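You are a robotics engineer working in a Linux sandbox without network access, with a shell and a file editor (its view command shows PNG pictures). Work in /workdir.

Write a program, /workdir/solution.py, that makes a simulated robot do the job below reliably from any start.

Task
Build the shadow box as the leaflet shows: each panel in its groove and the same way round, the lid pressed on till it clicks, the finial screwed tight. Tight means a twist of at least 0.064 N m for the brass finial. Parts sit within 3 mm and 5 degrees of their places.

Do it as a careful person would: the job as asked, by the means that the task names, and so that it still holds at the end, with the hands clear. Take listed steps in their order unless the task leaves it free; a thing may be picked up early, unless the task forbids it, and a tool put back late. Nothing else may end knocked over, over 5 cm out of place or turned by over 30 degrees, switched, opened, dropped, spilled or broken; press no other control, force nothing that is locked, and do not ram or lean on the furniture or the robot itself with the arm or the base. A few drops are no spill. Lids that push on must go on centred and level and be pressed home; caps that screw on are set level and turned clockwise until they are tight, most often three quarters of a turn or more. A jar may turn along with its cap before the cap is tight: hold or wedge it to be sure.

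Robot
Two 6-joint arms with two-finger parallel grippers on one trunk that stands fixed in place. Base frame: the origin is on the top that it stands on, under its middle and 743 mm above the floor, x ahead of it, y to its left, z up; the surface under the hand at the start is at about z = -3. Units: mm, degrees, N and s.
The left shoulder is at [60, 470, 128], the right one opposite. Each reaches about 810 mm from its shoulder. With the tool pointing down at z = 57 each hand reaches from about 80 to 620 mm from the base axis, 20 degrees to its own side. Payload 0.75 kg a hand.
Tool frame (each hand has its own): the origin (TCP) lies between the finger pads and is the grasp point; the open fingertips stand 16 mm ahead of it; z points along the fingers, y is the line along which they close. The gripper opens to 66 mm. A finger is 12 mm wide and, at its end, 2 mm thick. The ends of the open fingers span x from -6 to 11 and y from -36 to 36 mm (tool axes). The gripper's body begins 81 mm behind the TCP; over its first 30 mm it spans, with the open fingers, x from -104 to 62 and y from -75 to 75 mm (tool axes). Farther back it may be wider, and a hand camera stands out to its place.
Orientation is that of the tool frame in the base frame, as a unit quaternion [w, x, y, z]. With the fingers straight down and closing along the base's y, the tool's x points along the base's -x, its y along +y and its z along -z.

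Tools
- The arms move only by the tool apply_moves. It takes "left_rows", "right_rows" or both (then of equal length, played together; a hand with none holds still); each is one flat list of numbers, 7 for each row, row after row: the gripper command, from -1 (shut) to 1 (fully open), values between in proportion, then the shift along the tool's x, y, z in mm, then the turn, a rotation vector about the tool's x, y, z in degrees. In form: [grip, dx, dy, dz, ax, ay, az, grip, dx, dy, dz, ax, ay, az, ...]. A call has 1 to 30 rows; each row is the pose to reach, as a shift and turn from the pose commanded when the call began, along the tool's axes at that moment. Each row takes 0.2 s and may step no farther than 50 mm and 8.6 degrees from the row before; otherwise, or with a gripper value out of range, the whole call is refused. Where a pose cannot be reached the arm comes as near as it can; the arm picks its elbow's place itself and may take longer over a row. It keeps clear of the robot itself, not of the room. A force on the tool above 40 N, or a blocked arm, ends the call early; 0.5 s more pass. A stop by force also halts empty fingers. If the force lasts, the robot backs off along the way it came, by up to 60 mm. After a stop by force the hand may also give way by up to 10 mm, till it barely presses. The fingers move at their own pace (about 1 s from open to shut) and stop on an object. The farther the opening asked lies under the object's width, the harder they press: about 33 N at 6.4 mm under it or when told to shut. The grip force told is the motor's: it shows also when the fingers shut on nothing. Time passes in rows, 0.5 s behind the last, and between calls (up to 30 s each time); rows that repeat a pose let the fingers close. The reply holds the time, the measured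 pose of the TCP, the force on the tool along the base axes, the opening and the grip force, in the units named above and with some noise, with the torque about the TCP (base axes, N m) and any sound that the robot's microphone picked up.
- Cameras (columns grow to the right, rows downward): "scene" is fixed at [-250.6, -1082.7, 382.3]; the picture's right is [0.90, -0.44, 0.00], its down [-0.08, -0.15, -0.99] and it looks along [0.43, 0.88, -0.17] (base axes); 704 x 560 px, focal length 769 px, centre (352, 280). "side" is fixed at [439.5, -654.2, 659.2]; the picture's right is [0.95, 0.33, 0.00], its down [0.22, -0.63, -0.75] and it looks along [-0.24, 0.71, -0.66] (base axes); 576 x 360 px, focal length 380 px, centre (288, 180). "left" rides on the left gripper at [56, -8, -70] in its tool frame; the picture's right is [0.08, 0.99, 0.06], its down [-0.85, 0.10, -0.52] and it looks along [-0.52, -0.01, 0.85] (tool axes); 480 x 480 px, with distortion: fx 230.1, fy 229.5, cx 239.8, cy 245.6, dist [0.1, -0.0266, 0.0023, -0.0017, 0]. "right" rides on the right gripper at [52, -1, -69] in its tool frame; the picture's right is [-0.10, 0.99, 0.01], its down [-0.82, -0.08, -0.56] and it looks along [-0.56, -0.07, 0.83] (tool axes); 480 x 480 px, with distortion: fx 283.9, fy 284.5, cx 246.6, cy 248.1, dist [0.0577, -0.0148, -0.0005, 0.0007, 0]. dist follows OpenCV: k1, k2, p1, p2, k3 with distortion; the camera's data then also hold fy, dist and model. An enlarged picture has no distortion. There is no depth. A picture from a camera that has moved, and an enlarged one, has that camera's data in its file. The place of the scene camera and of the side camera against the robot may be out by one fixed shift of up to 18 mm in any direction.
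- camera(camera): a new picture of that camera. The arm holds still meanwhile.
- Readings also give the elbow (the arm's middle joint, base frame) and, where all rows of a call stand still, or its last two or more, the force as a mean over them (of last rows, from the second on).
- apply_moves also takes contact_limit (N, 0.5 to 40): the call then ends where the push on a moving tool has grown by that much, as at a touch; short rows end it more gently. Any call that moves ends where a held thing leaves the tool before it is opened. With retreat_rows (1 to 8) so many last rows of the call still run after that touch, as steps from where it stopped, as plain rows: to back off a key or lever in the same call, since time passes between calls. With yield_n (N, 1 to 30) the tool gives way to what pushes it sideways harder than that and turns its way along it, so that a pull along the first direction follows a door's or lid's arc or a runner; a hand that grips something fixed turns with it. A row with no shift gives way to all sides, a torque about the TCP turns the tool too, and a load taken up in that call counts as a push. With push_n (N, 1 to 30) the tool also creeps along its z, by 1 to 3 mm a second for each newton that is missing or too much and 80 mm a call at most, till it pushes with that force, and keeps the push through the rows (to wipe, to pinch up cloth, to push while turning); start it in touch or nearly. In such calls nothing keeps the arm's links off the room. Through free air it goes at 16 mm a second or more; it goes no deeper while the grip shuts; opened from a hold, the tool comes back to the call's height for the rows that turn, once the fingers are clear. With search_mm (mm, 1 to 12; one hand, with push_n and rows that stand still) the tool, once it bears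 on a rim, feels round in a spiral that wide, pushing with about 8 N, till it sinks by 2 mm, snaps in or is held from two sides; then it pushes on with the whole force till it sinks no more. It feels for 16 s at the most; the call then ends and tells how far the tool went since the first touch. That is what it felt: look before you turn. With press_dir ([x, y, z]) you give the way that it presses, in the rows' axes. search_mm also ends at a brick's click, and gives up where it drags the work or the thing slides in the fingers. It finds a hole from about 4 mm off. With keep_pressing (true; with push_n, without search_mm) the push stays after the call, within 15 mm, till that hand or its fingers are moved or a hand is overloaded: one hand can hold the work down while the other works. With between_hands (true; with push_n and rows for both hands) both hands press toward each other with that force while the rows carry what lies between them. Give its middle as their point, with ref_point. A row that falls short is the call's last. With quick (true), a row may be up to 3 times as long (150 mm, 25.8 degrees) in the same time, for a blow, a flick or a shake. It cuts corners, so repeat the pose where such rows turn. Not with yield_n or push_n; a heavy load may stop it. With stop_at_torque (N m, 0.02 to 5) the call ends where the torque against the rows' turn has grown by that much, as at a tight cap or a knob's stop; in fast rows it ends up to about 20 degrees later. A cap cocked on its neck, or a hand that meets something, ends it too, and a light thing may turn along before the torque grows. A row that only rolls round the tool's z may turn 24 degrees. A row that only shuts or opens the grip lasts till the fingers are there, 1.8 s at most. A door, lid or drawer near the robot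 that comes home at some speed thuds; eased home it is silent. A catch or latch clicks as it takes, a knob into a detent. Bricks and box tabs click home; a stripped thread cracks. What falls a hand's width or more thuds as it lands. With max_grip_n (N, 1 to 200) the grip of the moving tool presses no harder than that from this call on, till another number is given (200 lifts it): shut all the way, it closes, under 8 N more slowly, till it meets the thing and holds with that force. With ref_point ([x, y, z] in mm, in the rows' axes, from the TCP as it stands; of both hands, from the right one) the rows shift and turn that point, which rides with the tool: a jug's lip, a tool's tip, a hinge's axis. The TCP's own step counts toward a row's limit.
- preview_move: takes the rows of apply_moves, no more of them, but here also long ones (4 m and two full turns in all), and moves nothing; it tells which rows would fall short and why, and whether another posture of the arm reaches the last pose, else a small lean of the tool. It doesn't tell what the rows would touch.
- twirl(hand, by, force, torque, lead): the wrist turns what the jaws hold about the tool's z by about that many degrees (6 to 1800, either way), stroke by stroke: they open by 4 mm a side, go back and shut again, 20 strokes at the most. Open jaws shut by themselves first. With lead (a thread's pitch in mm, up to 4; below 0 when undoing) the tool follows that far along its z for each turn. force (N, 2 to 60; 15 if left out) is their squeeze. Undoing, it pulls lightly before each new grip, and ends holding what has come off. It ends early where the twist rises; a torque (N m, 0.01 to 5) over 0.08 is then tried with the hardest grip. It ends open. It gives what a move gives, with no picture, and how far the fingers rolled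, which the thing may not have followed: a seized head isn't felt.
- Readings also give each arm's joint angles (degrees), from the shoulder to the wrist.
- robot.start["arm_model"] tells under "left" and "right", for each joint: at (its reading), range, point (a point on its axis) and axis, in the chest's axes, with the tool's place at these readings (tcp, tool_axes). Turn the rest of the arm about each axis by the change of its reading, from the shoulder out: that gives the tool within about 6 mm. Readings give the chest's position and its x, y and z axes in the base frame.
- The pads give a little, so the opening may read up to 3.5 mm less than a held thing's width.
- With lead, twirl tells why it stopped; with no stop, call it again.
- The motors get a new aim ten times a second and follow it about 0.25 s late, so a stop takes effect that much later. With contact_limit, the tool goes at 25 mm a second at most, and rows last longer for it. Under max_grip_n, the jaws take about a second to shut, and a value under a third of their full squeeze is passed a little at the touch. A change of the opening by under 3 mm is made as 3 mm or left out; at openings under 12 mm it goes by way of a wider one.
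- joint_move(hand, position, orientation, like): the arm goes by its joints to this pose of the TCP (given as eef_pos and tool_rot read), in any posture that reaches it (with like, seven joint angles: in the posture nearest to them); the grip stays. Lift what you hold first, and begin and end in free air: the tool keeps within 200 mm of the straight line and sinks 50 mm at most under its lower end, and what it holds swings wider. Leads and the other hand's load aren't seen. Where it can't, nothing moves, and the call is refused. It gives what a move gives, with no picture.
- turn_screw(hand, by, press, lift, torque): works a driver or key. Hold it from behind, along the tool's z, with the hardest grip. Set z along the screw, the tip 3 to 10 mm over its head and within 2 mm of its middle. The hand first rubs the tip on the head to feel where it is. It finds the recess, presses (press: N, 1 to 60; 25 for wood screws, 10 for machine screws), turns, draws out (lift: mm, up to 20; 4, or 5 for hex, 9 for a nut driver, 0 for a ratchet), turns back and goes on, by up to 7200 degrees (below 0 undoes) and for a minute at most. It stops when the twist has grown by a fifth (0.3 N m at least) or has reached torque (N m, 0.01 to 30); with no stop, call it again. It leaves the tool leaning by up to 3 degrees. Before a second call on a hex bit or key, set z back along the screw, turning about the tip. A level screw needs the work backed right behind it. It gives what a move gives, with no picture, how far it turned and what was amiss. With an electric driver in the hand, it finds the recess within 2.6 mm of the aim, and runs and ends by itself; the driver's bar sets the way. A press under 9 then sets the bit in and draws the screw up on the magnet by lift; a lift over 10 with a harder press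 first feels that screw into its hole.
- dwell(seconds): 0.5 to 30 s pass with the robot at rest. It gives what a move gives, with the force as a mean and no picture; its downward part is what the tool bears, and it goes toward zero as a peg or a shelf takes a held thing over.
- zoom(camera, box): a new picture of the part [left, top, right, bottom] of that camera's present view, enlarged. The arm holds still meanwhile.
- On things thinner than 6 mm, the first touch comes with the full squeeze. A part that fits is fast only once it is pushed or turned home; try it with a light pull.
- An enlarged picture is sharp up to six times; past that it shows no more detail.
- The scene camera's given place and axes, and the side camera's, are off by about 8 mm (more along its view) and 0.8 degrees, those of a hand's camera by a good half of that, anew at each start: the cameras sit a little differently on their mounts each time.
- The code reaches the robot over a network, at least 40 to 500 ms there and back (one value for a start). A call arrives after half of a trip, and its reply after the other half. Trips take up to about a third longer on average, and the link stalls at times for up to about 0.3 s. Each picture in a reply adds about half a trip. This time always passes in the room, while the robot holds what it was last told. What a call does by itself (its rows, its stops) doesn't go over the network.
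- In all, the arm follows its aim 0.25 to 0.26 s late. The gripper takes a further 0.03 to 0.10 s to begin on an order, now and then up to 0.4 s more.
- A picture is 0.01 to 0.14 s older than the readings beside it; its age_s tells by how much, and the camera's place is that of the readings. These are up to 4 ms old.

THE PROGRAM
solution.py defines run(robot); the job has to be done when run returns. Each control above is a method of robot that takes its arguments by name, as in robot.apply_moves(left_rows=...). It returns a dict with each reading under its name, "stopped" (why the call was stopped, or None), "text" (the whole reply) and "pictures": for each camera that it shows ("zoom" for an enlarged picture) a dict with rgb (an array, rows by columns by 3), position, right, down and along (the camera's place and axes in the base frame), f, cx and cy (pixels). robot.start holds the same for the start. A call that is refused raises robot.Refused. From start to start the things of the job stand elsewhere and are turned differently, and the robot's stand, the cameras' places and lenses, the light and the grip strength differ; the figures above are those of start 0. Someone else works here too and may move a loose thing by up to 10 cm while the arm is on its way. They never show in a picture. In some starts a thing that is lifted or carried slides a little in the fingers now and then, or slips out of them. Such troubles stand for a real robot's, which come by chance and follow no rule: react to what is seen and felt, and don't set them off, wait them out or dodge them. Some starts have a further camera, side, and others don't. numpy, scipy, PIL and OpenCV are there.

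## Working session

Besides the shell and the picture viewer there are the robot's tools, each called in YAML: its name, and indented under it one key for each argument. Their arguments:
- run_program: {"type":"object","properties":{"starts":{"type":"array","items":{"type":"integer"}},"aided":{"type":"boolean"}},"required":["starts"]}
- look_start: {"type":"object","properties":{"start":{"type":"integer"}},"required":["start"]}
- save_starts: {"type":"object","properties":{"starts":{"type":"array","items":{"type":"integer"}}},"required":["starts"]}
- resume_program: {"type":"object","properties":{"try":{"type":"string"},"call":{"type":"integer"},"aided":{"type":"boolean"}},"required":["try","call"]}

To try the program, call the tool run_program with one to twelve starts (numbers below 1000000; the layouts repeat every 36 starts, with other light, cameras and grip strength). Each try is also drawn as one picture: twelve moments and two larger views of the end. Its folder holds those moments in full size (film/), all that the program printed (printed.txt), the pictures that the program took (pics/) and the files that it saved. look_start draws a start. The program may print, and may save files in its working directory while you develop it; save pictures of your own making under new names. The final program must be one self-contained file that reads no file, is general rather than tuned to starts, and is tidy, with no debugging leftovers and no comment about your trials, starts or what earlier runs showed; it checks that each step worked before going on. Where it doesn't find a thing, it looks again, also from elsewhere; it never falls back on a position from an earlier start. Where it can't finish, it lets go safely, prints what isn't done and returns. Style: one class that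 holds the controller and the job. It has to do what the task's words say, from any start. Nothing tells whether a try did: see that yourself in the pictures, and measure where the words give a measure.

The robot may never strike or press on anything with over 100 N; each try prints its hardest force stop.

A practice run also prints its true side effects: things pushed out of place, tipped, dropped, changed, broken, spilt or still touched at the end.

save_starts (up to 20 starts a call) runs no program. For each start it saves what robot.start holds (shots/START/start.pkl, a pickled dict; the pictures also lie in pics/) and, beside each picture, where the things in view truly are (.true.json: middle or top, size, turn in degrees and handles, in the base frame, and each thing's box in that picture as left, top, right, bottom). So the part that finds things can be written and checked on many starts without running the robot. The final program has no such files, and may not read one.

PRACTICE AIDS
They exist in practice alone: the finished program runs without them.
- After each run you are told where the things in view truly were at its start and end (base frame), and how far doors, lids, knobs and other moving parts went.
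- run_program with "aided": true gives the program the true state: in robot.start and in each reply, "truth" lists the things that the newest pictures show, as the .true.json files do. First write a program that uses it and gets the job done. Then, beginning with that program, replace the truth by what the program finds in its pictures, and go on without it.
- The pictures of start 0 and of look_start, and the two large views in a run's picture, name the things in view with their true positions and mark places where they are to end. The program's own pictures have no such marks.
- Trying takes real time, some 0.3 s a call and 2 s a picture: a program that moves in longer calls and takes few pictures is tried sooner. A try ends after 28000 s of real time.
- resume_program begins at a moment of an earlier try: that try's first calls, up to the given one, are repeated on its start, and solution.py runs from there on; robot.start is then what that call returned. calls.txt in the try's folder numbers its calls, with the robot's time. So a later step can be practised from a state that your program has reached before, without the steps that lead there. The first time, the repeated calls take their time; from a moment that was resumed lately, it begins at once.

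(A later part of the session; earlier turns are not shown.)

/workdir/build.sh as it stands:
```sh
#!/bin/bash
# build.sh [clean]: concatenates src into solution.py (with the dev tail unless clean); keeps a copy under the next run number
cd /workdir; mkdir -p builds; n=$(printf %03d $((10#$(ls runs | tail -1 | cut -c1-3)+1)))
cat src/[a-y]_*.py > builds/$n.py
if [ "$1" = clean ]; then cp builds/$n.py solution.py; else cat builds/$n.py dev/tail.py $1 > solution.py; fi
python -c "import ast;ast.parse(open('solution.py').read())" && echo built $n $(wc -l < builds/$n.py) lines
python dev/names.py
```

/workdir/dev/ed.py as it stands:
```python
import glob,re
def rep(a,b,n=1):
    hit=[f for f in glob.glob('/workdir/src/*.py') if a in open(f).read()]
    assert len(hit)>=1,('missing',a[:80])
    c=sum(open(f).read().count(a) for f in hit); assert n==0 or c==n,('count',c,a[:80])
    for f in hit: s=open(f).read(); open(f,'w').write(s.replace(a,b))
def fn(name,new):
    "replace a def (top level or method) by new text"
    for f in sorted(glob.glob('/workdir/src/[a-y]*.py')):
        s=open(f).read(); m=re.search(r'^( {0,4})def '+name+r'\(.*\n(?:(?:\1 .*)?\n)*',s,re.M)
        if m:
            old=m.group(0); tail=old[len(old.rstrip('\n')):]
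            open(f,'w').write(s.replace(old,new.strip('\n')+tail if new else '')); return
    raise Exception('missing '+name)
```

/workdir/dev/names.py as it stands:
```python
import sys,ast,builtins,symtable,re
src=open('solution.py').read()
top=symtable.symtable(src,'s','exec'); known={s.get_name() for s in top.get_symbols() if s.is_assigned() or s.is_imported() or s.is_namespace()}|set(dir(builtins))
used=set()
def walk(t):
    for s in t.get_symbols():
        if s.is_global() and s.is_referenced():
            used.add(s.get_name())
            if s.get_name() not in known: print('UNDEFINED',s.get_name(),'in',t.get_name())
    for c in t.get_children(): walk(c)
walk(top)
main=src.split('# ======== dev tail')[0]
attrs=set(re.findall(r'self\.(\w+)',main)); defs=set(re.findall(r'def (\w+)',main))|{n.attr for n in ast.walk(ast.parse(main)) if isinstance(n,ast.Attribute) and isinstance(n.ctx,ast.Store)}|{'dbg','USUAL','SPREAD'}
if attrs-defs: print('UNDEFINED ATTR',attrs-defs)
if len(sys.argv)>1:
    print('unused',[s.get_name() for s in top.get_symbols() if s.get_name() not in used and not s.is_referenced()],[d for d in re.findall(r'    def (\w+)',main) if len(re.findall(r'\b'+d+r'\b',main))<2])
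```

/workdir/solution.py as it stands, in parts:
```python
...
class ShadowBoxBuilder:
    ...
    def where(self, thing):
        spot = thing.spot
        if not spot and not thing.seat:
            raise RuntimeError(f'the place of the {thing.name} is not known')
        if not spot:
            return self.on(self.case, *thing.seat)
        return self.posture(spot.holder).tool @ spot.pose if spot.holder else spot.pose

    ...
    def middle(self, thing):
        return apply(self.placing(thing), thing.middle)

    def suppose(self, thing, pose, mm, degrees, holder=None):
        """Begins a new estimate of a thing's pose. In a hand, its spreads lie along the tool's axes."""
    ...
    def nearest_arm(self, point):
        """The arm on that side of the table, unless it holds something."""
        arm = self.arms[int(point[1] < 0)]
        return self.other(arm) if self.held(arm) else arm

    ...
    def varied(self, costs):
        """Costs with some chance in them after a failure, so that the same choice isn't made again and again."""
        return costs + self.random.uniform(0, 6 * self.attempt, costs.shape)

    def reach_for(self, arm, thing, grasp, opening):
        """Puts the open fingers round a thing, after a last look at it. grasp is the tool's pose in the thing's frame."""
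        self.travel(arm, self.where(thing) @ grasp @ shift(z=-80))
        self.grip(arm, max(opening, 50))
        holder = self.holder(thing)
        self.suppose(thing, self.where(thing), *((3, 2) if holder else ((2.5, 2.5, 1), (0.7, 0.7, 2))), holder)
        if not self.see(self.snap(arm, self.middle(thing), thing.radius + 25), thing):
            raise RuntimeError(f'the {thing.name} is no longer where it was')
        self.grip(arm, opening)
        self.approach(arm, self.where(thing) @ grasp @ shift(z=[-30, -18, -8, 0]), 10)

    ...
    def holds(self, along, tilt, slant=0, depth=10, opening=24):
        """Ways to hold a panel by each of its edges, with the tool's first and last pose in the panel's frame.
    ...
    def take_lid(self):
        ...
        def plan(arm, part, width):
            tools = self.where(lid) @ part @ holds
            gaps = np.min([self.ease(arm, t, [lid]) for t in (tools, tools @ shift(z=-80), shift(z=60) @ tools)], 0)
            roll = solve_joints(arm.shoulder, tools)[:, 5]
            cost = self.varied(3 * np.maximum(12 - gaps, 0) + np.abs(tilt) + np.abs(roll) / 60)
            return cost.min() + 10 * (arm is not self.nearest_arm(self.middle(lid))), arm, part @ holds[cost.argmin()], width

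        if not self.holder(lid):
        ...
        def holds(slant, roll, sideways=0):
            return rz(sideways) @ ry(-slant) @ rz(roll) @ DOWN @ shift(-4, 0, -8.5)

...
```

```bash
cd /workdir && grep -v "> \|FAIL\|case" runs/070_start253/log.txt | sed -n 6,60p | cut -c1-150; ls runs/070_start253/*.jpg; python -c "
import cv2,glob,numpy as np
F=sorted(glob.glob('runs/070_start253/o*lid_x.jpg'))[-5:-2]; cv2.imwrite('v/a.png',np.hstack([cv2.resize(cv2.imread(f),(400,400)) for f in F]))"
```

```text
[425 t888]   see 425 l lid 0.90 565 [ 0.4  0.2  0.1  0.  -0.  -0.1] misfit 1.84
[427 t893] DROP lid [199.7  -2.2 136.4] 10.20
[432 t906]   TEXT ['stopped in row 5 (right hand): the held thing left the tool; the commanded pose is now the measured one']
[452 t932]   see 446 r lid 0.98 235 [-0.1 -0.1 -0.3 -0.1 -0.4  0.2] misfit 0.02
[452 t932]   see 452 r lid 0.92 209 [ 0.1 -0.3 -0.7 -0.  -0.1 -0.1] misfit 0.36
[452 t932]   see 449 r lid 0.91 199 [ 0.1 -0.  -0.1 -0.1  0.3 -0.1] misfit 0.32
[453 t944] lid hold 1.74 right 12
[458 t952]   see 458 r lid 0.95 263 [-0.   0.2  0.5 -0.2  0.1 -0. ] misfit 0.12
[463 t961]   approach [-0.6  1.   0.2 -0. ] [-0.5  0.3 -0.4 -0. ] [-0.2 -0.5  0.7  0. ] [0.3 0.1 0.  0.1]
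[464 t962]   grip 9.20
[465 t965] hand over 58.47 6.34 [ 2.4 -0.  18.1] [ 79.8  -6.4 112.1 -67.6  43.1 -28.2] [-55.6  22.2  58.4 -25.1  75.5  -4.4]
[472 t978]   MISS 472 l lid 0.39 583 [0. 0. 0. 0. 0. 0.]
[480 t996] hand over 58.40 6.34 [ 2.4 -0.  18.1] [ 77.9   0.1  97.7 -13.7  34.  -42.8] [-49.1  19.6  72.7 -47.4  98.7 -18.4]
[486 t1006]   MISS 486 l lid 0.40 602 [0. 0. 0. 0. 0. 0.]
[493 t1022] hand over 58.32 6.34 [ 2.4 -0.  18.1] [ 95.5  12.9  86.6 -78.9  68.9 -23.9] [-60.8  -0.5  77.6 -14.6  74.6   1.4]
[500 t1034]   MISS 500 l lid 0.33 652 [0. 0. 0. 0. 0. 0.]
[508 t1051] hand over 58.65 6.34 [ 2.4 -0.  18.1] [ 72.2   5.5  89.2 -32.6  29.4 -56.6] [-45.7  13.9  62.  -27.5  93.1 -15.4]
[515 t1062]   MISS 515 l lid 0.39 583 [0. 0. 0. 0. 0. 0.]
[523 t1079] hand over 58.30 6.34 [ 2.4 -0.  18.1] [ 92.   12.  100.3 -93.5  48.8   1.3] [-63.5  -3.4  88.4  -6.5  74.5 -16.2]
[530 t1090]   MISS 530 l lid 0.32 629 [0. 0. 0. 0. 0. 0.]
[532 t1096]   TEXT ['stopped in row 13 (right hand): the held thing left the tool; the commanded pose is now the measured one']
[539 t1106]   TEXT ['heard: thud']
[554 t1126]   see 554 r lid 0.95 139 [-0.1 -0.1 -0.3 -0.   0.  -0. ] misfit 0.04
[554 t1126]   see 551 r lid 0.93 80 [-0.1 -0.1 -0.3 -0.  -0.1  0. ] misfit 0.09
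[554 t1126]   see 548 r lid 0.90 18 [ 0.  -0.1 -0.1 -0.   0.   0. ] misfit 0.11
[555 t1137] lid hold 49.64 right 18
[561 t1149]   see 561 r lid 0.94 790 [0.6 0.2 1.  0.1 0.3 0.1] misfit 0.12
[566 t1158]   approach [ 1.5 -1.3 -0.9 -0. ] [ 0.9 -0.6  0.4 -0.2] [-0.9  0.1  0.5 -0.2] [-0.2  0.7  0.2 -0.2]
[567 t1159]   grip 15.80
[568 t1162] hand over 0.83 27.02 [ 2.4 -0.  18.1] [ 90.   -0.6 104.4 -82.2  57.7 -21.7] [-46.1  33.7  76.9 -98.7 107.3  47. ]
[576 t1185]   see 576 l lid 0.88 620 [ 1.   1.   0.4 -0.8  0.5 -0.7] misfit 0.01
[581 t1194]   approach [-0.9 -1.1  0.2  0.3] [-0.5 -1.2  0.7  0.1] [-0.6 -0.  -0.7 -0.1] [ 0.3 -0.2  0.7 -0.2]
[582 t1195]   grip 10.20
[594 t1223]   see 594 r lid 0.89 512 [ 0.9 -0.9 -2.1  0.2 -0.3 -0.1] misfit 0.54
[599 t1235]   see 599 r lid 0.94 551 [-0.1 -0.   0.1 -0.1  0.1 -0.1] misfit 1.49
[603 t1247]   hover [ 0.9 -0.7 -0.3  0.1] [-0.4 -1.8 -1.2  0.2] [-0.1 -1.5  0.1  0.3] [ 0.7  0.8  0.2 -0.1]
[604 t1249] pressed 4.86 [0.2 0.9 9.3]
[607 t1253] pressed 2.06 [-1.7  1.8 16.6]
[608 t1254]   TEXT ['heard: snap']
[609 t1256] pressed 1.12 [-2.2  3.5 24.4]
[615 t1264]   see 615 r lid 0.95 577 [ 0.1 -0.   0.4 -0.  -0.1  0.1] misfit 0.00
[615 t1264] seat 1.39
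runs/070_start253/o472_lid_x.jpg
runs/070_start253/o486_lid_x.jpg
runs/070_start253/o500_lid_x.jpg
runs/070_start253/o515_lid_x.jpg
runs/070_start253/o530_lid_x.jpg
```

View /workdir/v/a.png

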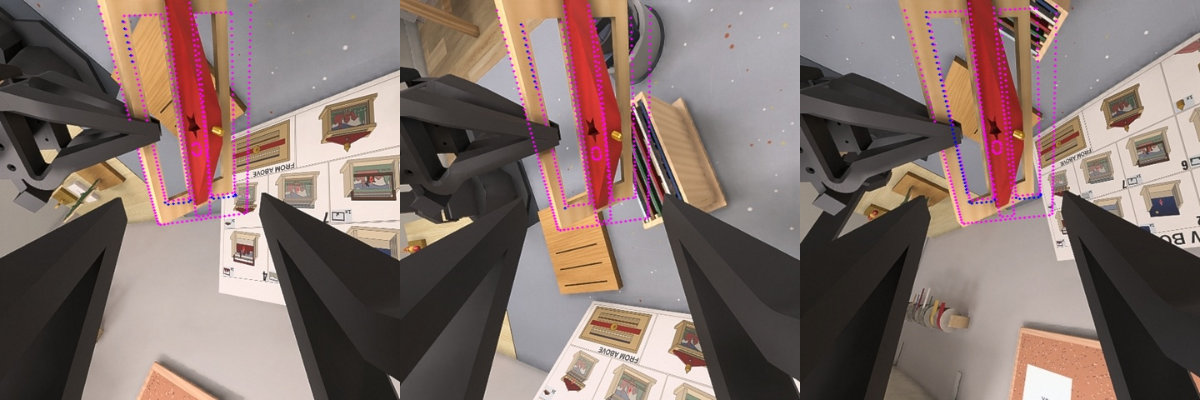

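```bash
cd /workdir && for r in 069_start248 072_start245 073_start238; do grep -A7 "lid hold" runs/$r/log.txt | grep -v "> \|approach" | cut -c1-110; done
```

```text
[415 t978] lid hold 4.47 right 12
[420 t988]   see 420 r lid 0.86 644 [-0.8 -0.2  0.1  0.   0.4  0.2] misfit 0.04
[426 t1001]   grip 11.20
[429 t1010] DROP lid [203.6  -2.8 157.5] 0.00
[429 t1010] FAIL fit_lid dev drop
--
[449 t1052] lid hold 0.73 right 18
[454 t1059]   see 454 r lid 0.99 682 [-1.9 -0.9 -1.  -0.6  0.   0.2] misfit 0.34
[460 t1071]   grip 17.30
[461 t1074] hand over -0.64 27.68 [ 2.4 -0.  19.9] [ 88.2  13.3  88.3 -78.9  56.2  -0. ] [ -40.9   39.    68.6
[468 t1090]   see 468 l lid 0.76 627 [-2.   1.3 -2.  -0.2 -0.3 -0. ] misfit 0.01
[401 t981] lid hold 1.19 left 12
[408 t998]   see 408 l lid 0.74 801 [-1.3  0.3  1.7 -1.   0.9 -0.2] misfit 0.90
[414 t1012]   grip 11.60
[417 t1021] DROP lid [190.9   4.4 173.7] 0.00
[417 t1021] FAIL fit_lid dev drop
--
[459 t1114] lid hold 3.90 left 18
[464 t1121]   see 464 l lid 0.95 1001 [-0.4  0.7  0.3  0.1 -0.1 -0.2] misfit 0.03
[470 t1134]   grip 17.80
[471 t1137] hand over 3.10 27.02 [-2.4  0.  20.8] [-85.9  -3.6 105.3  85.5  39.8 -92.3] [ 44.2  23.9  92.5 100
[478 t1152]   see 478 r lid 0.88 692 [ 0.3 -1.  -2.2 -1.8 -2.1  0.4] misfit 0.03
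[459 t942] lid hold 0.25 right 12
[466 t956]   see 466 r lid 0.82 863 [-0.1 -0.3  0.  -0.1 -0.1 -0.4] misfit 0.00
[472 t966]   grip 11.90
[475 t974] DROP lid [177.6 -47.1 199.5] 0.00
[475 t974] FAIL fit_lid dev drop
--
[498 t1013] lid hold 5.45 right 12
[503 t1020]   see 503 r lid 0.99 328 [ 0.2 -0.7 -0.2 -0.3  0.1  0.1] misfit 0.07
[509 t1030]   grip 11.90
[510 t1032] hand over 3.51 11.68 [-2.4  0.  21.5] [ 88.7   0.9  98.2 -45.   57.2 -17.5] [-53.7  27.3  59.6 -42
[517 t1044]   see 517 l lid 0.86 758 [ 2.5 -0.5 -0.  -0.9  1.3  0. ] misfit 0.01
```

```bash
cd /workdir && cat > v/e.py <<'E'
from ed import *
rep("""            cost = self.varied(3 * np.maximum(12 - gaps, 0) + np.abs(tilt) + np.abs(roll) / 60)
            return cost.min() + 10 * (arm is not self.nearest_arm(self.middle(lid))), arm, part @ holds[cost.argmin()], width
""","""            cost = self.varied(3 * np.maximum(12 - gaps, 0) + np.abs(tilt) + np.abs(roll) / 60 - 4 * width
                               + 10 * (arm is not self.nearest_arm(self.middle(lid))))
            return cost.min(), arm, part @ holds[cost.argmin()], width
""")
rep("""        self.suppose(thing, self.where(thing), *((3, 2) if holder else ((2.5, 2.5, 1), (0.7, 0.7, 2))), holder)
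""","""        spread = (3 + self.attempt, 2 + self.attempt) if holder else ((2.5, 2.5, 1), (0.7, 0.7, 2))
        self.suppose(thing, self.where(thing), *spread, holder)
""")
E
./py v/e.py; sed -i 's|then cp builds/$n.py solution.py;|then grep -v "^ *self.dbg(" builds/$n.py > solution.py;|' build.sh; ./build.sh; grep -c "dbg" builds/074.py; grep "dbg" builds/074.py | grep -vc "^ *self.dbg("
```

```text
built 074 2179 lines
24
0
```

run_program:
  starts: [252,256,257,258,259,260,261,262,263,264,265,266]

```text
start 252: the program ran to its end; ended at 2298 s after 1342 calls; force stops 0; side effects: none; picture: runs/074_start252/film.png
truly, at the start (base frame, mm): grooved case middle [210.0, -29.0, 51.0], turned -51.0 degrees; sky panel middle [403.0, -266.0, 48.0], turned 97.0 degrees; hills panel middle [280.0, 269.0, 48.0], turned -94.0 degrees; village panel middle [375.0, 262.0, 48.0], turned 86.0 degrees; forest panel middle [365.0, -270.0, 48.0], turned 97.0 degrees; stag panel middle [327.0, -275.0, 48.0], turned -83.0 degrees; clear pane middle [328.0, 266.0, 48.0], turned 86.0 degrees; gabled lid middle [275.0, -294.0, 37.0], turned 97.0 degrees; brass finial middle [155.0, 252.0, 6.0], turned 120.0 degrees; slotted board middle [304.0, 267.0, 4.0], turned -94.0 degrees; shadow box leaflet middle [540.0, 2.0, 129.0], turned -91.0 degrees; panel board middle [322.0, -275.0, 4.0], turned -83.0 degrees
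truly, at the end (base frame, mm): grooved case middle [210.0, -29.0, 51.0], turned -51.0 degrees; sky panel middle [403.0, -266.0, 48.0], turned 97.0 degrees; hills panel middle [280.0, 269.0, 48.0], turned -94.0 degrees; village panel middle [375.0, 262.0, 48.0], turned 86.0 degrees; forest panel middle [365.0, -270.0, 48.0], turned 97.0 degrees; stag panel middle [327.0, -275.0, 48.0], turned -83.0 degrees; clear pane middle [328.0, 266.0, 48.0], turned 86.0 degrees; gabled lid middle [275.0, -294.0, 37.0], turned 97.0 degrees; brass finial middle [155.0, 252.0, 6.0], turned 120.0 degrees; slotted board middle [304.0, 267.0, 4.0], turned -94.0 degrees; panel board middle [322.0, -275.0, 4.0], turned -83.0 degrees
find the parts: the right arm has no clear way
find the parts: the lid is not to be found
find the parts: the lid is not to be found
find the parts: the lid is not to be found
find the parts: the lid is not to be found
find the parts: the right arm has no clear way
find the parts: the lid is not to be found
find the parts: the lid is not to be found
find the parts: the right arm has no clear way
find the parts: the lid is not to be found
Not done: find the parts, bring the case within reach, fit the sky panel, fit the hills panel, fit the village panel, fit the forest panel, fit the stag panel, fit the clear pane, press the lid on, check the lid, set the finial on, screw the finial tight

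start 256: the program ran to its end; ended at 2126 s after 1251 calls; force stops 0; side effects: none; picture: runs/074_start256/film.png
truly, at the start (base frame, mm): grooved case middle [226.0, -9.0, 52.0], turned 116.0 degrees; sky panel middle [308.0, -279.0, 49.0], turned 85.0 degrees; hills panel middle [233.0, -272.0, 49.0], turned 85.0 degrees; village panel middle [191.0, 264.0, 49.0], turned 54.0 degrees; forest panel middle [271.0, -275.0, 49.0], turned 85.0 degrees; stag panel middle [268.0, 210.0, 49.0], turned 54.0 degrees; clear pane middle [229.0, 237.0, 49.0], turned 54.0 degrees; gabled lid middle [152.0, -300.0, 37.0], turned -93.0 degrees; brass finial middle [116.0, 306.0, 12.0], turned 104.0 degrees; shadow box leaflet middle [482.0, 6.0, 131.0], turned -91.0 degrees; slotted board middle [210.0, 251.0, 5.0], turned -126.0 degrees; panel board middle [229.0, -272.0, 5.0], turned -95.0 degrees
truly, at the end (base frame, mm): grooved case middle [226.0, -9.0, 52.0], turned 116.0 degrees; sky panel middle [308.0, -279.0, 49.0], turned 85.0 degrees; hills panel middle [233.0, -272.0, 49.0], turned 85.0 degrees; village panel middle [191.0, 264.0, 49.0], turned 54.0 degrees; forest panel middle [271.0, -275.0, 49.0], turned 85.0 degrees; stag panel middle [268.0, 210.0, 49.0], turned 54.0 degrees; clear pane middle [229.0, 237.0, 49.0], turned 54.0 degrees; gabled lid middle [152.0, -300.0, 37.0], turned -93.0 degrees; brass finial middle [116.0, 306.0, 12.0], turned 104.0 degrees; panel board middle [229.0, -272.0, 5.0], turned -95.0 degrees; slotted board middle [210.0, 251.0, 5.0], turned -126.0 degrees; shadow box leaflet middle [482.0, 6.0, 131.0], turned -91.0 degrees
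find the parts: the right arm has no clear way
find the parts: the lid is not to be found
find the parts: the lid is not to be found
find the parts: the right arm has no clear way
find the parts: the lid is not to be found
find the parts: the right arm has no clear way
find the parts: the lid is not to be found
find the parts: the right arm has no clear way
find the parts: the lid is not to be found
find the parts: the right arm has no clear way
Not done: find the parts, bring the case within reach, fit the sky panel, fit the hills panel, fit the village panel, fit the forest panel, fit the stag panel, fit the clear pane, press the lid on, check the lid, set the finial on, screw the finial tight

start 257: the program ran to its end; ended at 2370 s after 1297 calls; force stops 0; side effects: none; picture: runs/074_start257/film.png
truly, at the start (base frame, mm): grooved case middle [321.0, 47.0, 54.0], turned -68.0 degrees; sky panel middle [337.0, -286.0, 51.0], turned 60.0 degrees; hills panel middle [266.0, -245.0, 51.0], turned 60.0 degrees; village panel middle [322.0, 322.0, 51.0], turned 105.0 degrees; forest panel middle [372.0, 335.0, 51.0], turned -75.0 degrees; stag panel middle [421.0, 349.0, 51.0], turned 105.0 degrees; clear pane middle [302.0, -266.0, 51.0], turned -120.0 degrees; gabled lid middle [172.0, -200.0, 39.0], turned 57.0 degrees; brass finial middle [192.0, 337.0, 5.0], turned -147.0 degrees; shadow box leaflet middle [543.0, 8.0, 128.0], turned -96.0 degrees; slotted board middle [347.0, 329.0, 4.0], turned -75.0 degrees; panel board middle [262.0, -242.0, 4.0], turned -120.0 degrees
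truly, at the end (base frame, mm): grooved case middle [321.0, 47.0, 54.0], turned -68.0 degrees; sky panel middle [337.0, -286.0, 51.0], turned 60.0 degrees; hills panel middle [266.0, -245.0, 51.0], turned 60.0 degrees; village panel middle [322.0, 322.0, 51.0], turned 105.0 degrees; forest panel middle [372.0, 335.0, 51.0], turned -75.0 degrees; stag panel middle [421.0, 349.0, 51.0], turned 105.0 degrees; clear pane middle [302.0, -266.0, 51.0], turned -120.0 degrees; gabled lid middle [172.0, -200.0, 39.0], turned 57.0 degrees; brass finial middle [192.0, 337.0, 5.0], turned -147.0 degrees; panel board middle [262.0, -242.0, 4.0], turned -120.0 degrees; slotted board middle [347.0, 329.0, 4.0], turned -75.0 degrees
find the parts: the right arm has no clear way
find the parts: the lid is not to be found
find the parts: the lid is not to be found
find the parts: the right arm has no clear way
find the parts: the lid is not to be found
find the parts: the right arm has no clear way
find the parts: the lid is not to be found
find the parts: the right arm has no clear way
find the parts: the lid is not to be found
find the parts: the lid is not to be found
Not done: find the parts, bring the case within reach, fit the sky panel, fit the hills panel, fit the village panel, fit the forest panel, fit the stag panel, fit the clear pane, press the lid on, check the lid, set the finial on, screw the finial tight

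start 258: the program ran to its end; ended at 2153 s after 1267 calls; force stops 0; side effects: none; picture: runs/074_start258/film.png
truly, at the start (base frame, mm): grooved case middle [190.0, 18.0, 49.0], turned -147.0 degrees; sky panel middle [256.0, -304.0, 46.0], turned 40.0 degrees; hills panel middle [208.0, -246.0, 46.0], turned 40.0 degrees; village panel middle [237.0, 239.0, 46.0], turned -91.0 degrees; forest panel middle [232.0, -275.0, 46.0], turned 40.0 degrees; stag panel middle [191.0, 240.0, 46.0], turned 89.0 degrees; clear pane middle [284.0, 238.0, 46.0], turned 89.0 degrees; gabled lid middle [179.0, -196.0, 36.0], turned 36.0 degrees; brass finial middle [63.0, 313.0, 5.0], turned 52.0 degrees; shadow box leaflet middle [464.0, 53.0, 129.0], turned -88.0 degrees; slotted board middle [214.0, 239.0, 4.0], turned -91.0 degrees; panel board middle [205.0, -243.0, 4.0], turned -140.0 degrees
truly, at the end (base frame, mm): grooved case middle [190.0, 18.0, 49.0], turned -147.0 degrees; sky panel middle [256.0, -304.0, 46.0], turned 40.0 degrees; hills panel middle [208.0, -246.0, 46.0], turned 40.0 degrees; village panel middle [237.0, 239.0, 46.0], turned -91.0 degrees; forest panel middle [232.0, -275.0, 46.0], turned 40.0 degrees; stag panel middle [191.0, 240.0, 46.0], turned 89.0 degrees; clear pane middle [284.0, 238.0, 46.0], turned 89.0 degrees; gabled lid middle [179.0, -196.0, 36.0], turned 36.0 degrees; brass finial middle [63.0, 313.0, 5.0], turned 52.0 degrees; slotted board middle [214.0, 239.0, 4.0], turned -91.0 degrees; panel board middle [205.0, -243.0, 4.0], turned -140.0 degrees; shadow box leaflet middle [464.0, 53.0, 129.0], turned -88.0 degrees
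find the parts: the right arm has no clear way
find the parts: the lid is not to be found
find the parts: the right arm has no clear way
find the parts: the lid is not to be found
find the parts: the lid is not to be found
find the parts: the right arm has no clear way
find the parts: the lid is not to be found
find the parts: the right arm has no clear way
find the parts: the lid is not to be found
find the parts: the right arm has no clear way
Not done: find the parts, bring the case within reach, fit the sky panel, fit the hills panel, fit the village panel, fit the forest panel, fit the stag panel, fit the clear pane, press the lid on, check the lid, set the finial on, screw the finial tight

start 259: the program ran to its end; ended at 2424 s after 1341 calls; force stops 0; side effects: none; picture: runs/074_start259/film.png
truly, at the start (base frame, mm): grooved case middle [239.0, 14.0, 59.0], turned -96.0 degrees; sky panel middle [240.0, -243.0, 56.0], turned -85.0 degrees; hills panel middle [282.0, -239.0, 56.0], turned 95.0 degrees; village panel middle [270.0, 252.0, 56.0], turned 87.0 degrees; forest panel middle [197.0, -246.0, 56.0], turned -85.0 degrees; stag panel middle [164.0, 258.0, 56.0], turned 87.0 degrees; clear pane middle [217.0, 255.0, 56.0], turned 87.0 degrees; gabled lid middle [132.0, -261.0, 44.0], turned 98.0 degrees; brass finial middle [31.0, 236.0, 9.0], turned 136.0 degrees; shadow box leaflet middle [463.0, 43.0, 131.0], turned -93.0 degrees; panel board middle [192.0, -246.0, 7.0], turned -85.0 degrees; slotted board middle [190.0, 256.0, 7.0], turned -93.0 degrees
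truly, at the end (base frame, mm): grooved case middle [239.0, 14.0, 59.0], turned -96.0 degrees; sky panel middle [240.0, -243.0, 56.0], turned -85.0 degrees; hills panel middle [282.0, -239.0, 56.0], turned 95.0 degrees; village panel middle [270.0, 252.0, 56.0], turned 87.0 degrees; forest panel middle [197.0, -246.0, 56.0], turned -85.0 degrees; stag panel middle [164.0, 258.0, 56.0], turned 87.0 degrees; clear pane middle [217.0, 255.0, 56.0], turned 87.0 degrees; gabled lid middle [132.0, -261.0, 44.0], turned 98.0 degrees; brass finial middle [31.0, 236.0, 9.0], turned 136.0 degrees; panel board middle [192.0, -246.0, 7.0], turned -85.0 degrees; slotted board middle [190.0, 256.0, 7.0], turned -93.0 degrees; shadow box leaflet middle [463.0, 43.0, 131.0], turned -93.0 degrees
find the parts: the lid is not to be found
find the parts: the lid is not to be found
find the parts: the lid is not to be found
find the parts: the right arm has no clear way
find the parts: the lid is not to be found
find the parts: the right arm has no clear way
find the parts: the lid is not to be found
find the parts: the right arm has no clear way
find the parts: the lid is not to be found
find the parts: the lid is not to be found
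Not done: find the parts, bring the case within reach, fit the sky panel, fit the hills panel, fit the village panel, fit the forest panel, fit the stag panel, fit the clear pane, press the lid on, check the lid, set the finial on, screw the finial tight

start 260: the program ran to its end; ended at 1078 s after 597 calls; force stops 0; side effects: none; picture: runs/074_start260/film.png
truly, at the start (base frame, mm): grooved case middle [282.0, -1.0, 52.0], turned 17.0 degrees; sky panel middle [324.0, 246.0, 49.0], turned -104.0 degrees; hills panel middle [363.0, 237.0, 49.0], turned -104.0 degrees; village panel middle [178.0, -252.0, 49.0], turned -99.0 degrees; forest panel middle [285.0, 256.0, 49.0], turned -104.0 degrees; stag panel middle [278.0, -268.0, 49.0], turned -99.0 degrees; clear pane middle [228.0, -260.0, 49.0], turned -99.0 degrees; gabled lid middle [425.0, 221.0, 37.0], turned -104.0 degrees; brass finial middle [230.0, 280.0, 5.0], turned -164.0 degrees; shadow box leaflet middle [520.0, -167.0, 127.0], turned -102.0 degrees; panel board middle [368.0, 235.0, 3.0], turned 76.0 degrees; slotted board middle [253.0, -264.0, 3.0], turned 81.0 degrees
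truly, at the end (base frame, mm): grooved case middle [282.0, -1.0, 52.0], turned 17.0 degrees; sky panel middle [324.0, 246.0, 49.0], turned -104.0 degrees; hills panel middle [363.0, 237.0, 49.0], turned -104.0 degrees; village panel middle [178.0, -252.0, 49.0], turned -99.0 degrees; forest panel middle [285.0, 256.0, 49.0], turned -104.0 degrees; stag panel middle [278.0, -268.0, 49.0], turned -99.0 degrees; clear pane middle [228.0, -260.0, 49.0], turned -99.0 degrees; gabled lid middle [425.0, 221.0, 37.0], turned -104.0 degrees; brass finial middle [230.0, 280.0, 5.0], turned -164.0 degrees; slotted board middle [253.0, -264.0, 3.0], turned 81.0 degrees; panel board middle [368.0, 235.0, 3.0], turned 76.0 degrees; shadow box leaflet middle [520.0, -167.0, 127.0], turned -102.0 degrees
find the parts: the right arm has no clear way
find the parts: the lid is not to be found
find the parts: the right arm has no clear way
find the parts: the right arm has no clear way
find the parts: the right arm has no clear way
find the parts: the right arm has no clear way
find the parts: the right arm has no clear way
find the parts: the right arm has no clear way
find the parts: the right arm has no clear way
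find the parts: the right arm has no clear way
clear the hands: the right arm has no clear way
clear the hands: the right arm has no clear way
clear the hands: the right arm has no clear way
clear the hands: the right arm has no clear way
clear the hands: the right arm has no clear way
clear the hands: the right arm has no clear way
clear the hands: the right arm has no clear way
clear the hands: the right arm has no clear way
clear the hands: the right arm has no clear way
Not done: find the parts, bring the case within reach, fit the sky panel, fit the hills panel, fit the village panel, fit the forest panel, fit the stag panel, fit the clear pane, press the lid on, check the lid, set the finial on, screw the finial tight

start 261: the program ran to its end; ended at 2496 s after 1296 calls; force stops 0; side effects: none; picture: runs/074_start261/film.png
truly, at the start (base frame, mm): grooved case middle [359.0, -19.0, 47.0], turned -92.0 degrees; sky panel middle [393.0, -258.0, 44.0], turned 82.0 degrees; hills panel middle [320.0, -248.0, 44.0], turned -98.0 degrees; village panel middle [462.0, 255.0, 44.0], turned 82.0 degrees; forest panel middle [357.0, -253.0, 44.0], turned 82.0 degrees; stag panel middle [370.0, 268.0, 44.0], turned 82.0 degrees; clear pane middle [416.0, 261.0, 44.0], turned 82.0 degrees; gabled lid middle [227.0, -315.0, 30.0], turned -104.0 degrees; brass finial middle [262.0, 337.0, 3.0], turned -17.0 degrees; panel board middle [315.0, -247.0, 2.0], turned -98.0 degrees; slotted board middle [393.0, 265.0, 2.0], turned -98.0 degrees; shadow box leaflet middle [596.0, -38.0, 127.0], turned -96.0 degrees
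truly, at the end (base frame, mm): grooved case middle [359.0, -19.0, 47.0], turned -92.0 degrees; sky panel middle [393.0, -258.0, 44.0], turned 82.0 degrees; hills panel middle [320.0, -248.0, 44.0], turned -98.0 degrees; village panel middle [462.0, 255.0, 44.0], turned 82.0 degrees; forest panel middle [357.0, -253.0, 44.0], turned 82.0 degrees; stag panel middle [370.0, 268.0, 44.0], turned 82.0 degrees; clear pane middle [416.0, 261.0, 44.0], turned 82.0 degrees; gabled lid middle [227.0, -315.0, 30.0], turned -104.0 degrees; brass finial middle [262.0, 337.0, 3.0], turned -17.0 degrees; panel board middle [315.0, -247.0, 2.0], turned -98.0 degrees; slotted board middle [393.0, 265.0, 2.0], turned -98.0 degrees
find the parts: the right arm has no clear way
find the parts: the lid is not to be found
find the parts: the lid is not to be found
find the parts: the lid is not to be found
find the parts: the lid is not to be found
find the parts: the right arm has no clear way
find the parts: the lid is not to be found
find the parts: the right arm has no clear way
find the parts: the lid is not to be found
find the parts: the right arm has no clear way
Not done: find the parts, bring the case within reach, fit the sky panel, fit the hills panel, fit the village panel, fit the forest panel, fit the stag panel, fit the clear pane, press the lid on, check the lid, set the finial on, screw the finial tight

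start 262: the program ran to its end; ended at 2273 s after 1253 calls; force stops 0; side effects: none; picture: runs/074_start262/film.png
truly, at the start (base frame, mm): grooved case middle [157.0, 38.0, 53.0], turned -104.0 degrees; sky panel middle [144.0, 275.0, 50.0], turned 105.0 degrees; hills panel middle [224.0, -233.0, 50.0], turned 88.0 degrees; village panel middle [263.0, -234.0, 50.0], turned -92.0 degrees; forest panel middle [190.0, 287.0, 50.0], turned -75.0 degrees; stag panel middle [237.0, 299.0, 50.0], turned 105.0 degrees; clear pane middle [301.0, -236.0, 50.0], turned 88.0 degrees; gabled lid middle [126.0, -273.0, 39.0], turned -136.0 degrees; brass finial middle [87.0, 268.0, 28.0], turned -19.0 degrees; shadow box leaflet middle [459.0, 15.0, 131.0], turned -80.0 degrees; panel board middle [220.0, -233.0, 6.0], turned -92.0 degrees; slotted board middle [167.0, 281.0, 6.0], turned -75.0 degrees
truly, at the end (base frame, mm): grooved case middle [157.0, 38.0, 53.0], turned -104.0 degrees; sky panel middle [144.0, 275.0, 50.0], turned 105.0 degrees; hills panel middle [224.0, -233.0, 50.0], turned 88.0 degrees; village panel middle [263.0, -234.0, 50.0], turned -92.0 degrees; forest panel middle [190.0, 287.0, 50.0], turned -75.0 degrees; stag panel middle [237.0, 299.0, 50.0], turned 105.0 degrees; clear pane middle [301.0, -236.0, 50.0], turned 88.0 degrees; gabled lid middle [126.0, -273.0, 39.0], turned -136.0 degrees; brass finial middle [87.0, 268.0, 28.0], turned -19.0 degrees; panel board middle [220.0, -233.0, 6.0], turned -92.0 degrees; slotted board middle [167.0, 281.0, 6.0], turned -75.0 degrees; shadow box leaflet middle [459.0, 15.0, 131.0], turned -80.0 degrees
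find the parts: the right arm has no clear way
find the parts: the lid is not to be found
find the parts: the right arm has no clear way
find the parts: the right arm has no clear way
find the parts: the lid is not to be found
find the parts: the right arm has no clear way
find the parts: the lid is not to be found
find the parts: the right arm has no clear way
find the parts: the lid is not to be found
find the parts: the lid is not to be found
Not done: find the parts, bring the case within reach, fit the sky panel, fit the hills panel, fit the village panel, fit the forest panel, fit the stag panel, fit the clear pane, press the lid on, check the lid, set the finial on, screw the finial tight

start 263: the program ran to its end; ended at 1557 s after 815 calls; force stops 0; side effects: none; picture: runs/074_start263/film.png
truly, at the start (base frame, mm): grooved case middle [167.0, 10.0, 60.0], turned 170.0 degrees; sky panel middle [214.0, -289.0, 57.0], turned 76.0 degrees; hills panel middle [132.0, -268.0, 57.0], turned 76.0 degrees; village panel middle [277.0, 253.0, 57.0], turned 86.0 degrees; forest panel middle [173.0, -279.0, 57.0], turned 76.0 degrees; stag panel middle [171.0, 261.0, 57.0], turned -95.0 degrees; clear pane middle [224.0, 257.0, 57.0], turned 86.0 degrees; gabled lid middle [29.0, -223.0, 45.0], turned 102.0 degrees; brass finial middle [12.0, 243.0, 10.0], turned -167.0 degrees; shadow box leaflet middle [413.0, -22.0, 132.0], turned -93.0 degrees; slotted board middle [197.0, 259.0, 8.0], turned -94.0 degrees; panel board middle [127.0, -267.0, 8.0], turned -104.0 degrees
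truly, at the end (base frame, mm): grooved case middle [167.0, 10.0, 60.0], turned 170.0 degrees; sky panel middle [214.0, -289.0, 57.0], turned 76.0 degrees; hills panel middle [132.0, -268.0, 57.0], turned 76.0 degrees; village panel middle [277.0, 253.0, 57.0], turned 86.0 degrees; forest panel middle [173.0, -279.0, 57.0], turned 76.0 degrees; stag panel middle [171.0, 261.0, 57.0], turned -95.0 degrees; clear pane middle [224.0, 257.0, 57.0], turned 86.0 degrees; gabled lid middle [29.0, -223.0, 45.0], turned 102.0 degrees; brass finial middle [12.0, 243.0, 10.0], turned -167.0 degrees; slotted board middle [197.0, 259.0, 8.0], turned -94.0 degrees; shadow box leaflet middle [413.0, -22.0, 132.0], turned -93.0 degrees
find the parts: the right arm has no clear way
find the parts: the lid is not to be found
find the parts: the lid is not to be found
find the parts: the right arm has no clear way
find the parts: the lid is not to be found
find the parts: right hand out of reach, approached as far as the arm can: row 3 (row 3: joint 5 at its end (1 is at the shoulder); short by 11.0 mm and 4.0 degrees)
find the parts: right hand out of reach, approached as far as the arm can: row 1 (row 1: joint 5 at its end (1 is at the shoulder); short by 10.0 mm and 3.0 degrees)
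find the parts: right hand out of reach, approached as far as the arm can: row 1 (row 1: joint 5 at its end (1 is at the shoulder); short by 11.0 mm and 3.0 degrees)
find the parts: right hand out of reach, approached as far as the arm can: row 1 (row 1: joint 5 at its end (1 is at the shoulder); short by 19.0 mm and 5.0 degrees)
find the parts: right hand out of reach, approached as far as the arm can: row 1 (row 1: joint 5 at its end (1 is at the shoulder); short by 7.0 mm and 4.0 degrees)
clear the hands: the right arm has no clear way
clear the hands: the right arm has no clear way
clear the hands: right hand out of reach, approached as far as the arm can: row 2 (row 2: joint 5 at its end (1 is at the shoulder); short by 8.0 mm and 3.0 degrees)
clear the hands: right hand out of reach, approached as far as the arm can: row 1 (row 1: joint 5 at its end (1 is at the shoulder); short by 2.0 mm and 3.0 degrees)
clear the hands: right hand out of reach, approached as far as the arm can: row 1 (row 1: joint 5 at its end (1 is at the shoulder); short by 11.0 mm and 3.0 degrees)
clear the hands: the right arm has no clear way
clear the hands: right hand out of reach, approached as far as the arm can: row 1 (row 1: joint 5 at its end (1 is at the shoulder); short by 16.0 mm and 4.0 degrees)
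clear the hands: the right arm has no clear way
clear the hands: right hand out of reach, approached as far as the arm can: row 1 (row 1: joint 5 at its end (1 is at the shoulder); short by 11.0 mm and 5.0 degrees)
clear the hands: the right arm has no clear way
Not done: find the parts, bring the case within reach, fit the sky panel, fit the hills panel, fit the village panel, fit the forest panel, fit the stag panel, fit the clear pane, press the lid on, check the lid, set the finial on, screw the finial tight

start 264: the program ran to its end; ended at 2219 s after 1293 calls; force stops 0; side effects: none; picture: runs/074_start264/film.png
truly, at the start (base frame, mm): grooved case middle [350.0, 53.0, 48.0], turned 44.0 degrees; sky panel middle [392.0, -276.0, 45.0], turned 75.0 degrees; hills panel middle [318.0, -256.0, 45.0], turned 75.0 degrees; village panel middle [308.0, 309.0, 45.0], turned 94.0 degrees; forest panel middle [355.0, -266.0, 45.0], turned 75.0 degrees; stag panel middle [403.0, 315.0, 45.0], turned 94.0 degrees; clear pane middle [356.0, 312.0, 45.0], turned 94.0 degrees; gabled lid middle [222.0, -295.0, 31.0], turned 89.0 degrees; brass finial middle [184.0, 291.0, 3.0], turned 106.0 degrees; slotted board middle [332.0, 310.0, 1.0], turned -86.0 degrees; panel board middle [313.0, -255.0, 1.0], turned -105.0 degrees; shadow box leaflet middle [565.0, -93.0, 126.0], turned -92.0 degrees
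truly, at the end (base frame, mm): grooved case middle [350.0, 53.0, 48.0], turned 44.0 degrees; sky panel middle [392.0, -276.0, 45.0], turned 75.0 degrees; hills panel middle [318.0, -256.0, 45.0], turned 75.0 degrees; village panel middle [308.0, 309.0, 45.0], turned 94.0 degrees; forest panel middle [355.0, -266.0, 45.0], turned 75.0 degrees; stag panel middle [403.0, 315.0, 45.0], turned 94.0 degrees; clear pane middle [356.0, 312.0, 45.0], turned 94.0 degrees; gabled lid middle [222.0, -295.0, 31.0], turned 89.0 degrees; brass finial middle [184.0, 291.0, 3.0], turned 106.0 degrees; panel board middle [313.0, -255.0, 1.0], turned -105.0 degrees; slotted board middle [332.0, 310.0, 1.0], turned -86.0 degrees; shadow box leaflet middle [565.0, -93.0, 126.0], turned -92.0 degrees
find the parts: the right arm has no clear way
find the parts: the lid is not to be found
find the parts: the lid is not to be found
find the parts: the right arm has no clear way
find the parts: the lid is not to be found
find the parts: the right arm has no clear way
find the parts: the lid is not to be found
find the parts: the right arm has no clear way
find the parts: the lid is not to be found
find the parts: the lid is not to be found
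Not done: find the parts, bring the case within reach, fit the sky panel, fit the hills panel, fit the village panel, fit the forest panel, fit the stag panel, fit the clear pane, press the lid on, check the lid, set the finial on, screw the finial tight

start 265: the program ran to its end; ended at 2235 s after 1236 calls; force stops 0; side effects: none; picture: runs/074_start265/film.png
truly, at the start (base frame, mm): grooved case middle [281.0, 15.0, 47.0], turned 147.0 degrees; sky panel middle [347.0, -215.0, 44.0], turned 88.0 degrees; hills panel middle [360.0, 279.0, 44.0], turned -94.0 degrees; village panel middle [269.0, -213.0, 44.0], turned -91.0 degrees; forest panel middle [308.0, -214.0, 44.0], turned 88.0 degrees; stag panel middle [263.0, 285.0, 44.0], turned 86.0 degrees; clear pane middle [311.0, 282.0, 44.0], turned 86.0 degrees; gabled lid middle [151.0, -216.0, 31.0], turned -93.0 degrees; brass finial middle [147.0, 323.0, 1.0], turned -72.0 degrees; slotted board middle [287.0, 284.0, 0.0], turned -94.0 degrees; shadow box leaflet middle [514.0, -78.0, 125.0], turned -92.0 degrees; panel board middle [264.0, -213.0, 0.0], turned -92.0 degrees
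truly, at the end (base frame, mm): grooved case middle [281.0, 15.0, 47.0], turned 147.0 degrees; sky panel middle [347.0, -215.0, 44.0], turned 88.0 degrees; hills panel middle [360.0, 279.0, 44.0], turned -94.0 degrees; village panel middle [269.0, -213.0, 44.0], turned -91.0 degrees; forest panel middle [308.0, -214.0, 44.0], turned 88.0 degrees; stag panel middle [263.0, 285.0, 44.0], turned 86.0 degrees; clear pane middle [311.0, 282.0, 44.0], turned 86.0 degrees; gabled lid middle [151.0, -216.0, 31.0], turned -93.0 degrees; brass finial middle [147.0, 323.0, 1.0], turned -72.0 degrees; slotted board middle [287.0, 284.0, 0.0], turned -94.0 degrees; panel board middle [264.0, -213.0, 0.0], turned -92.0 degrees; shadow box leaflet middle [514.0, -78.0, 125.0], turned -92.0 degrees
find the parts: the right arm has no clear way
find the parts: the lid is not to be found
find the parts: the right arm has no clear way
find the parts: the lid is not to be found
find the parts: the lid is not to be found
find the parts: the right arm has no clear way
find the parts: the lid is not to be found
find the parts: the right arm has no clear way
find the parts: the lid is not to be found
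find the parts: the right arm has no clear way
Not done: find the parts, bring the case within reach, fit the sky panel, fit the hills panel, fit the village panel, fit the forest panel, fit the stag panel, fit the clear pane, press the lid on, check the lid, set the finial on, screw the finial tight

start 266: the program ran to its end; ended at 2232 s after 1250 calls; force stops 0; side effects: none; picture: runs/074_start266/film.png
truly, at the start (base frame, mm): grooved case middle [301.0, 60.0, 56.0], turned 19.0 degrees; sky panel middle [352.0, -236.0, 53.0], turned 85.0 degrees; hills panel middle [270.0, -229.0, 53.0], turned 86.0 degrees; village panel middle [422.0, 272.0, 53.0], turned 90.0 degrees; forest panel middle [311.0, -233.0, 53.0], turned 86.0 degrees; stag panel middle [319.0, 272.0, 53.0], turned 90.0 degrees; clear pane middle [370.0, 272.0, 53.0], turned 90.0 degrees; gabled lid middle [191.0, -286.0, 41.0], turned 93.0 degrees; brass finial middle [188.0, 292.0, 7.0], turned -31.0 degrees; slotted board middle [344.0, 272.0, 5.0], turned -90.0 degrees; panel board middle [265.0, -229.0, 5.0], turned -94.0 degrees; shadow box leaflet middle [560.0, 48.0, 130.0], turned -93.0 degrees
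truly, at the end (base frame, mm): grooved case middle [301.0, 60.0, 56.0], turned 19.0 degrees; sky panel middle [352.0, -236.0, 53.0], turned 85.0 degrees; hills panel middle [270.0, -229.0, 53.0], turned 86.0 degrees; village panel middle [422.0, 272.0, 53.0], turned 90.0 degrees; forest panel middle [311.0, -233.0, 53.0], turned 86.0 degrees; stag panel middle [319.0, 272.0, 53.0], turned 90.0 degrees; clear pane middle [370.0, 272.0, 53.0], turned 90.0 degrees; gabled lid middle [191.0, -286.0, 41.0], turned 93.0 degrees; brass finial middle [188.0, 292.0, 7.0], turned -31.0 degrees; panel board middle [265.0, -229.0, 5.0], turned -94.0 degrees; slotted board middle [344.0, 272.0, 5.0], turned -90.0 degrees
find the parts: the right arm has no clear way
find the parts: the lid is not to be found
find the parts: the right arm has no clear way
find the parts: the right arm has no clear way
find the parts: the lid is not to be found
find the parts: the right arm has no clear way
find the parts: the lid is not to be found
find the parts: the right arm has no clear way
find the parts: the lid is not to be found
find the parts: the lid is not to be found
Not done: find the parts, bring the case within reach, fit the sky panel, fit the hills panel, fit the village panel, fit the forest panel, fit the stag panel, fit the clear pane, press the lid on, check the lid, set the finial on, screw the finial tight
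```

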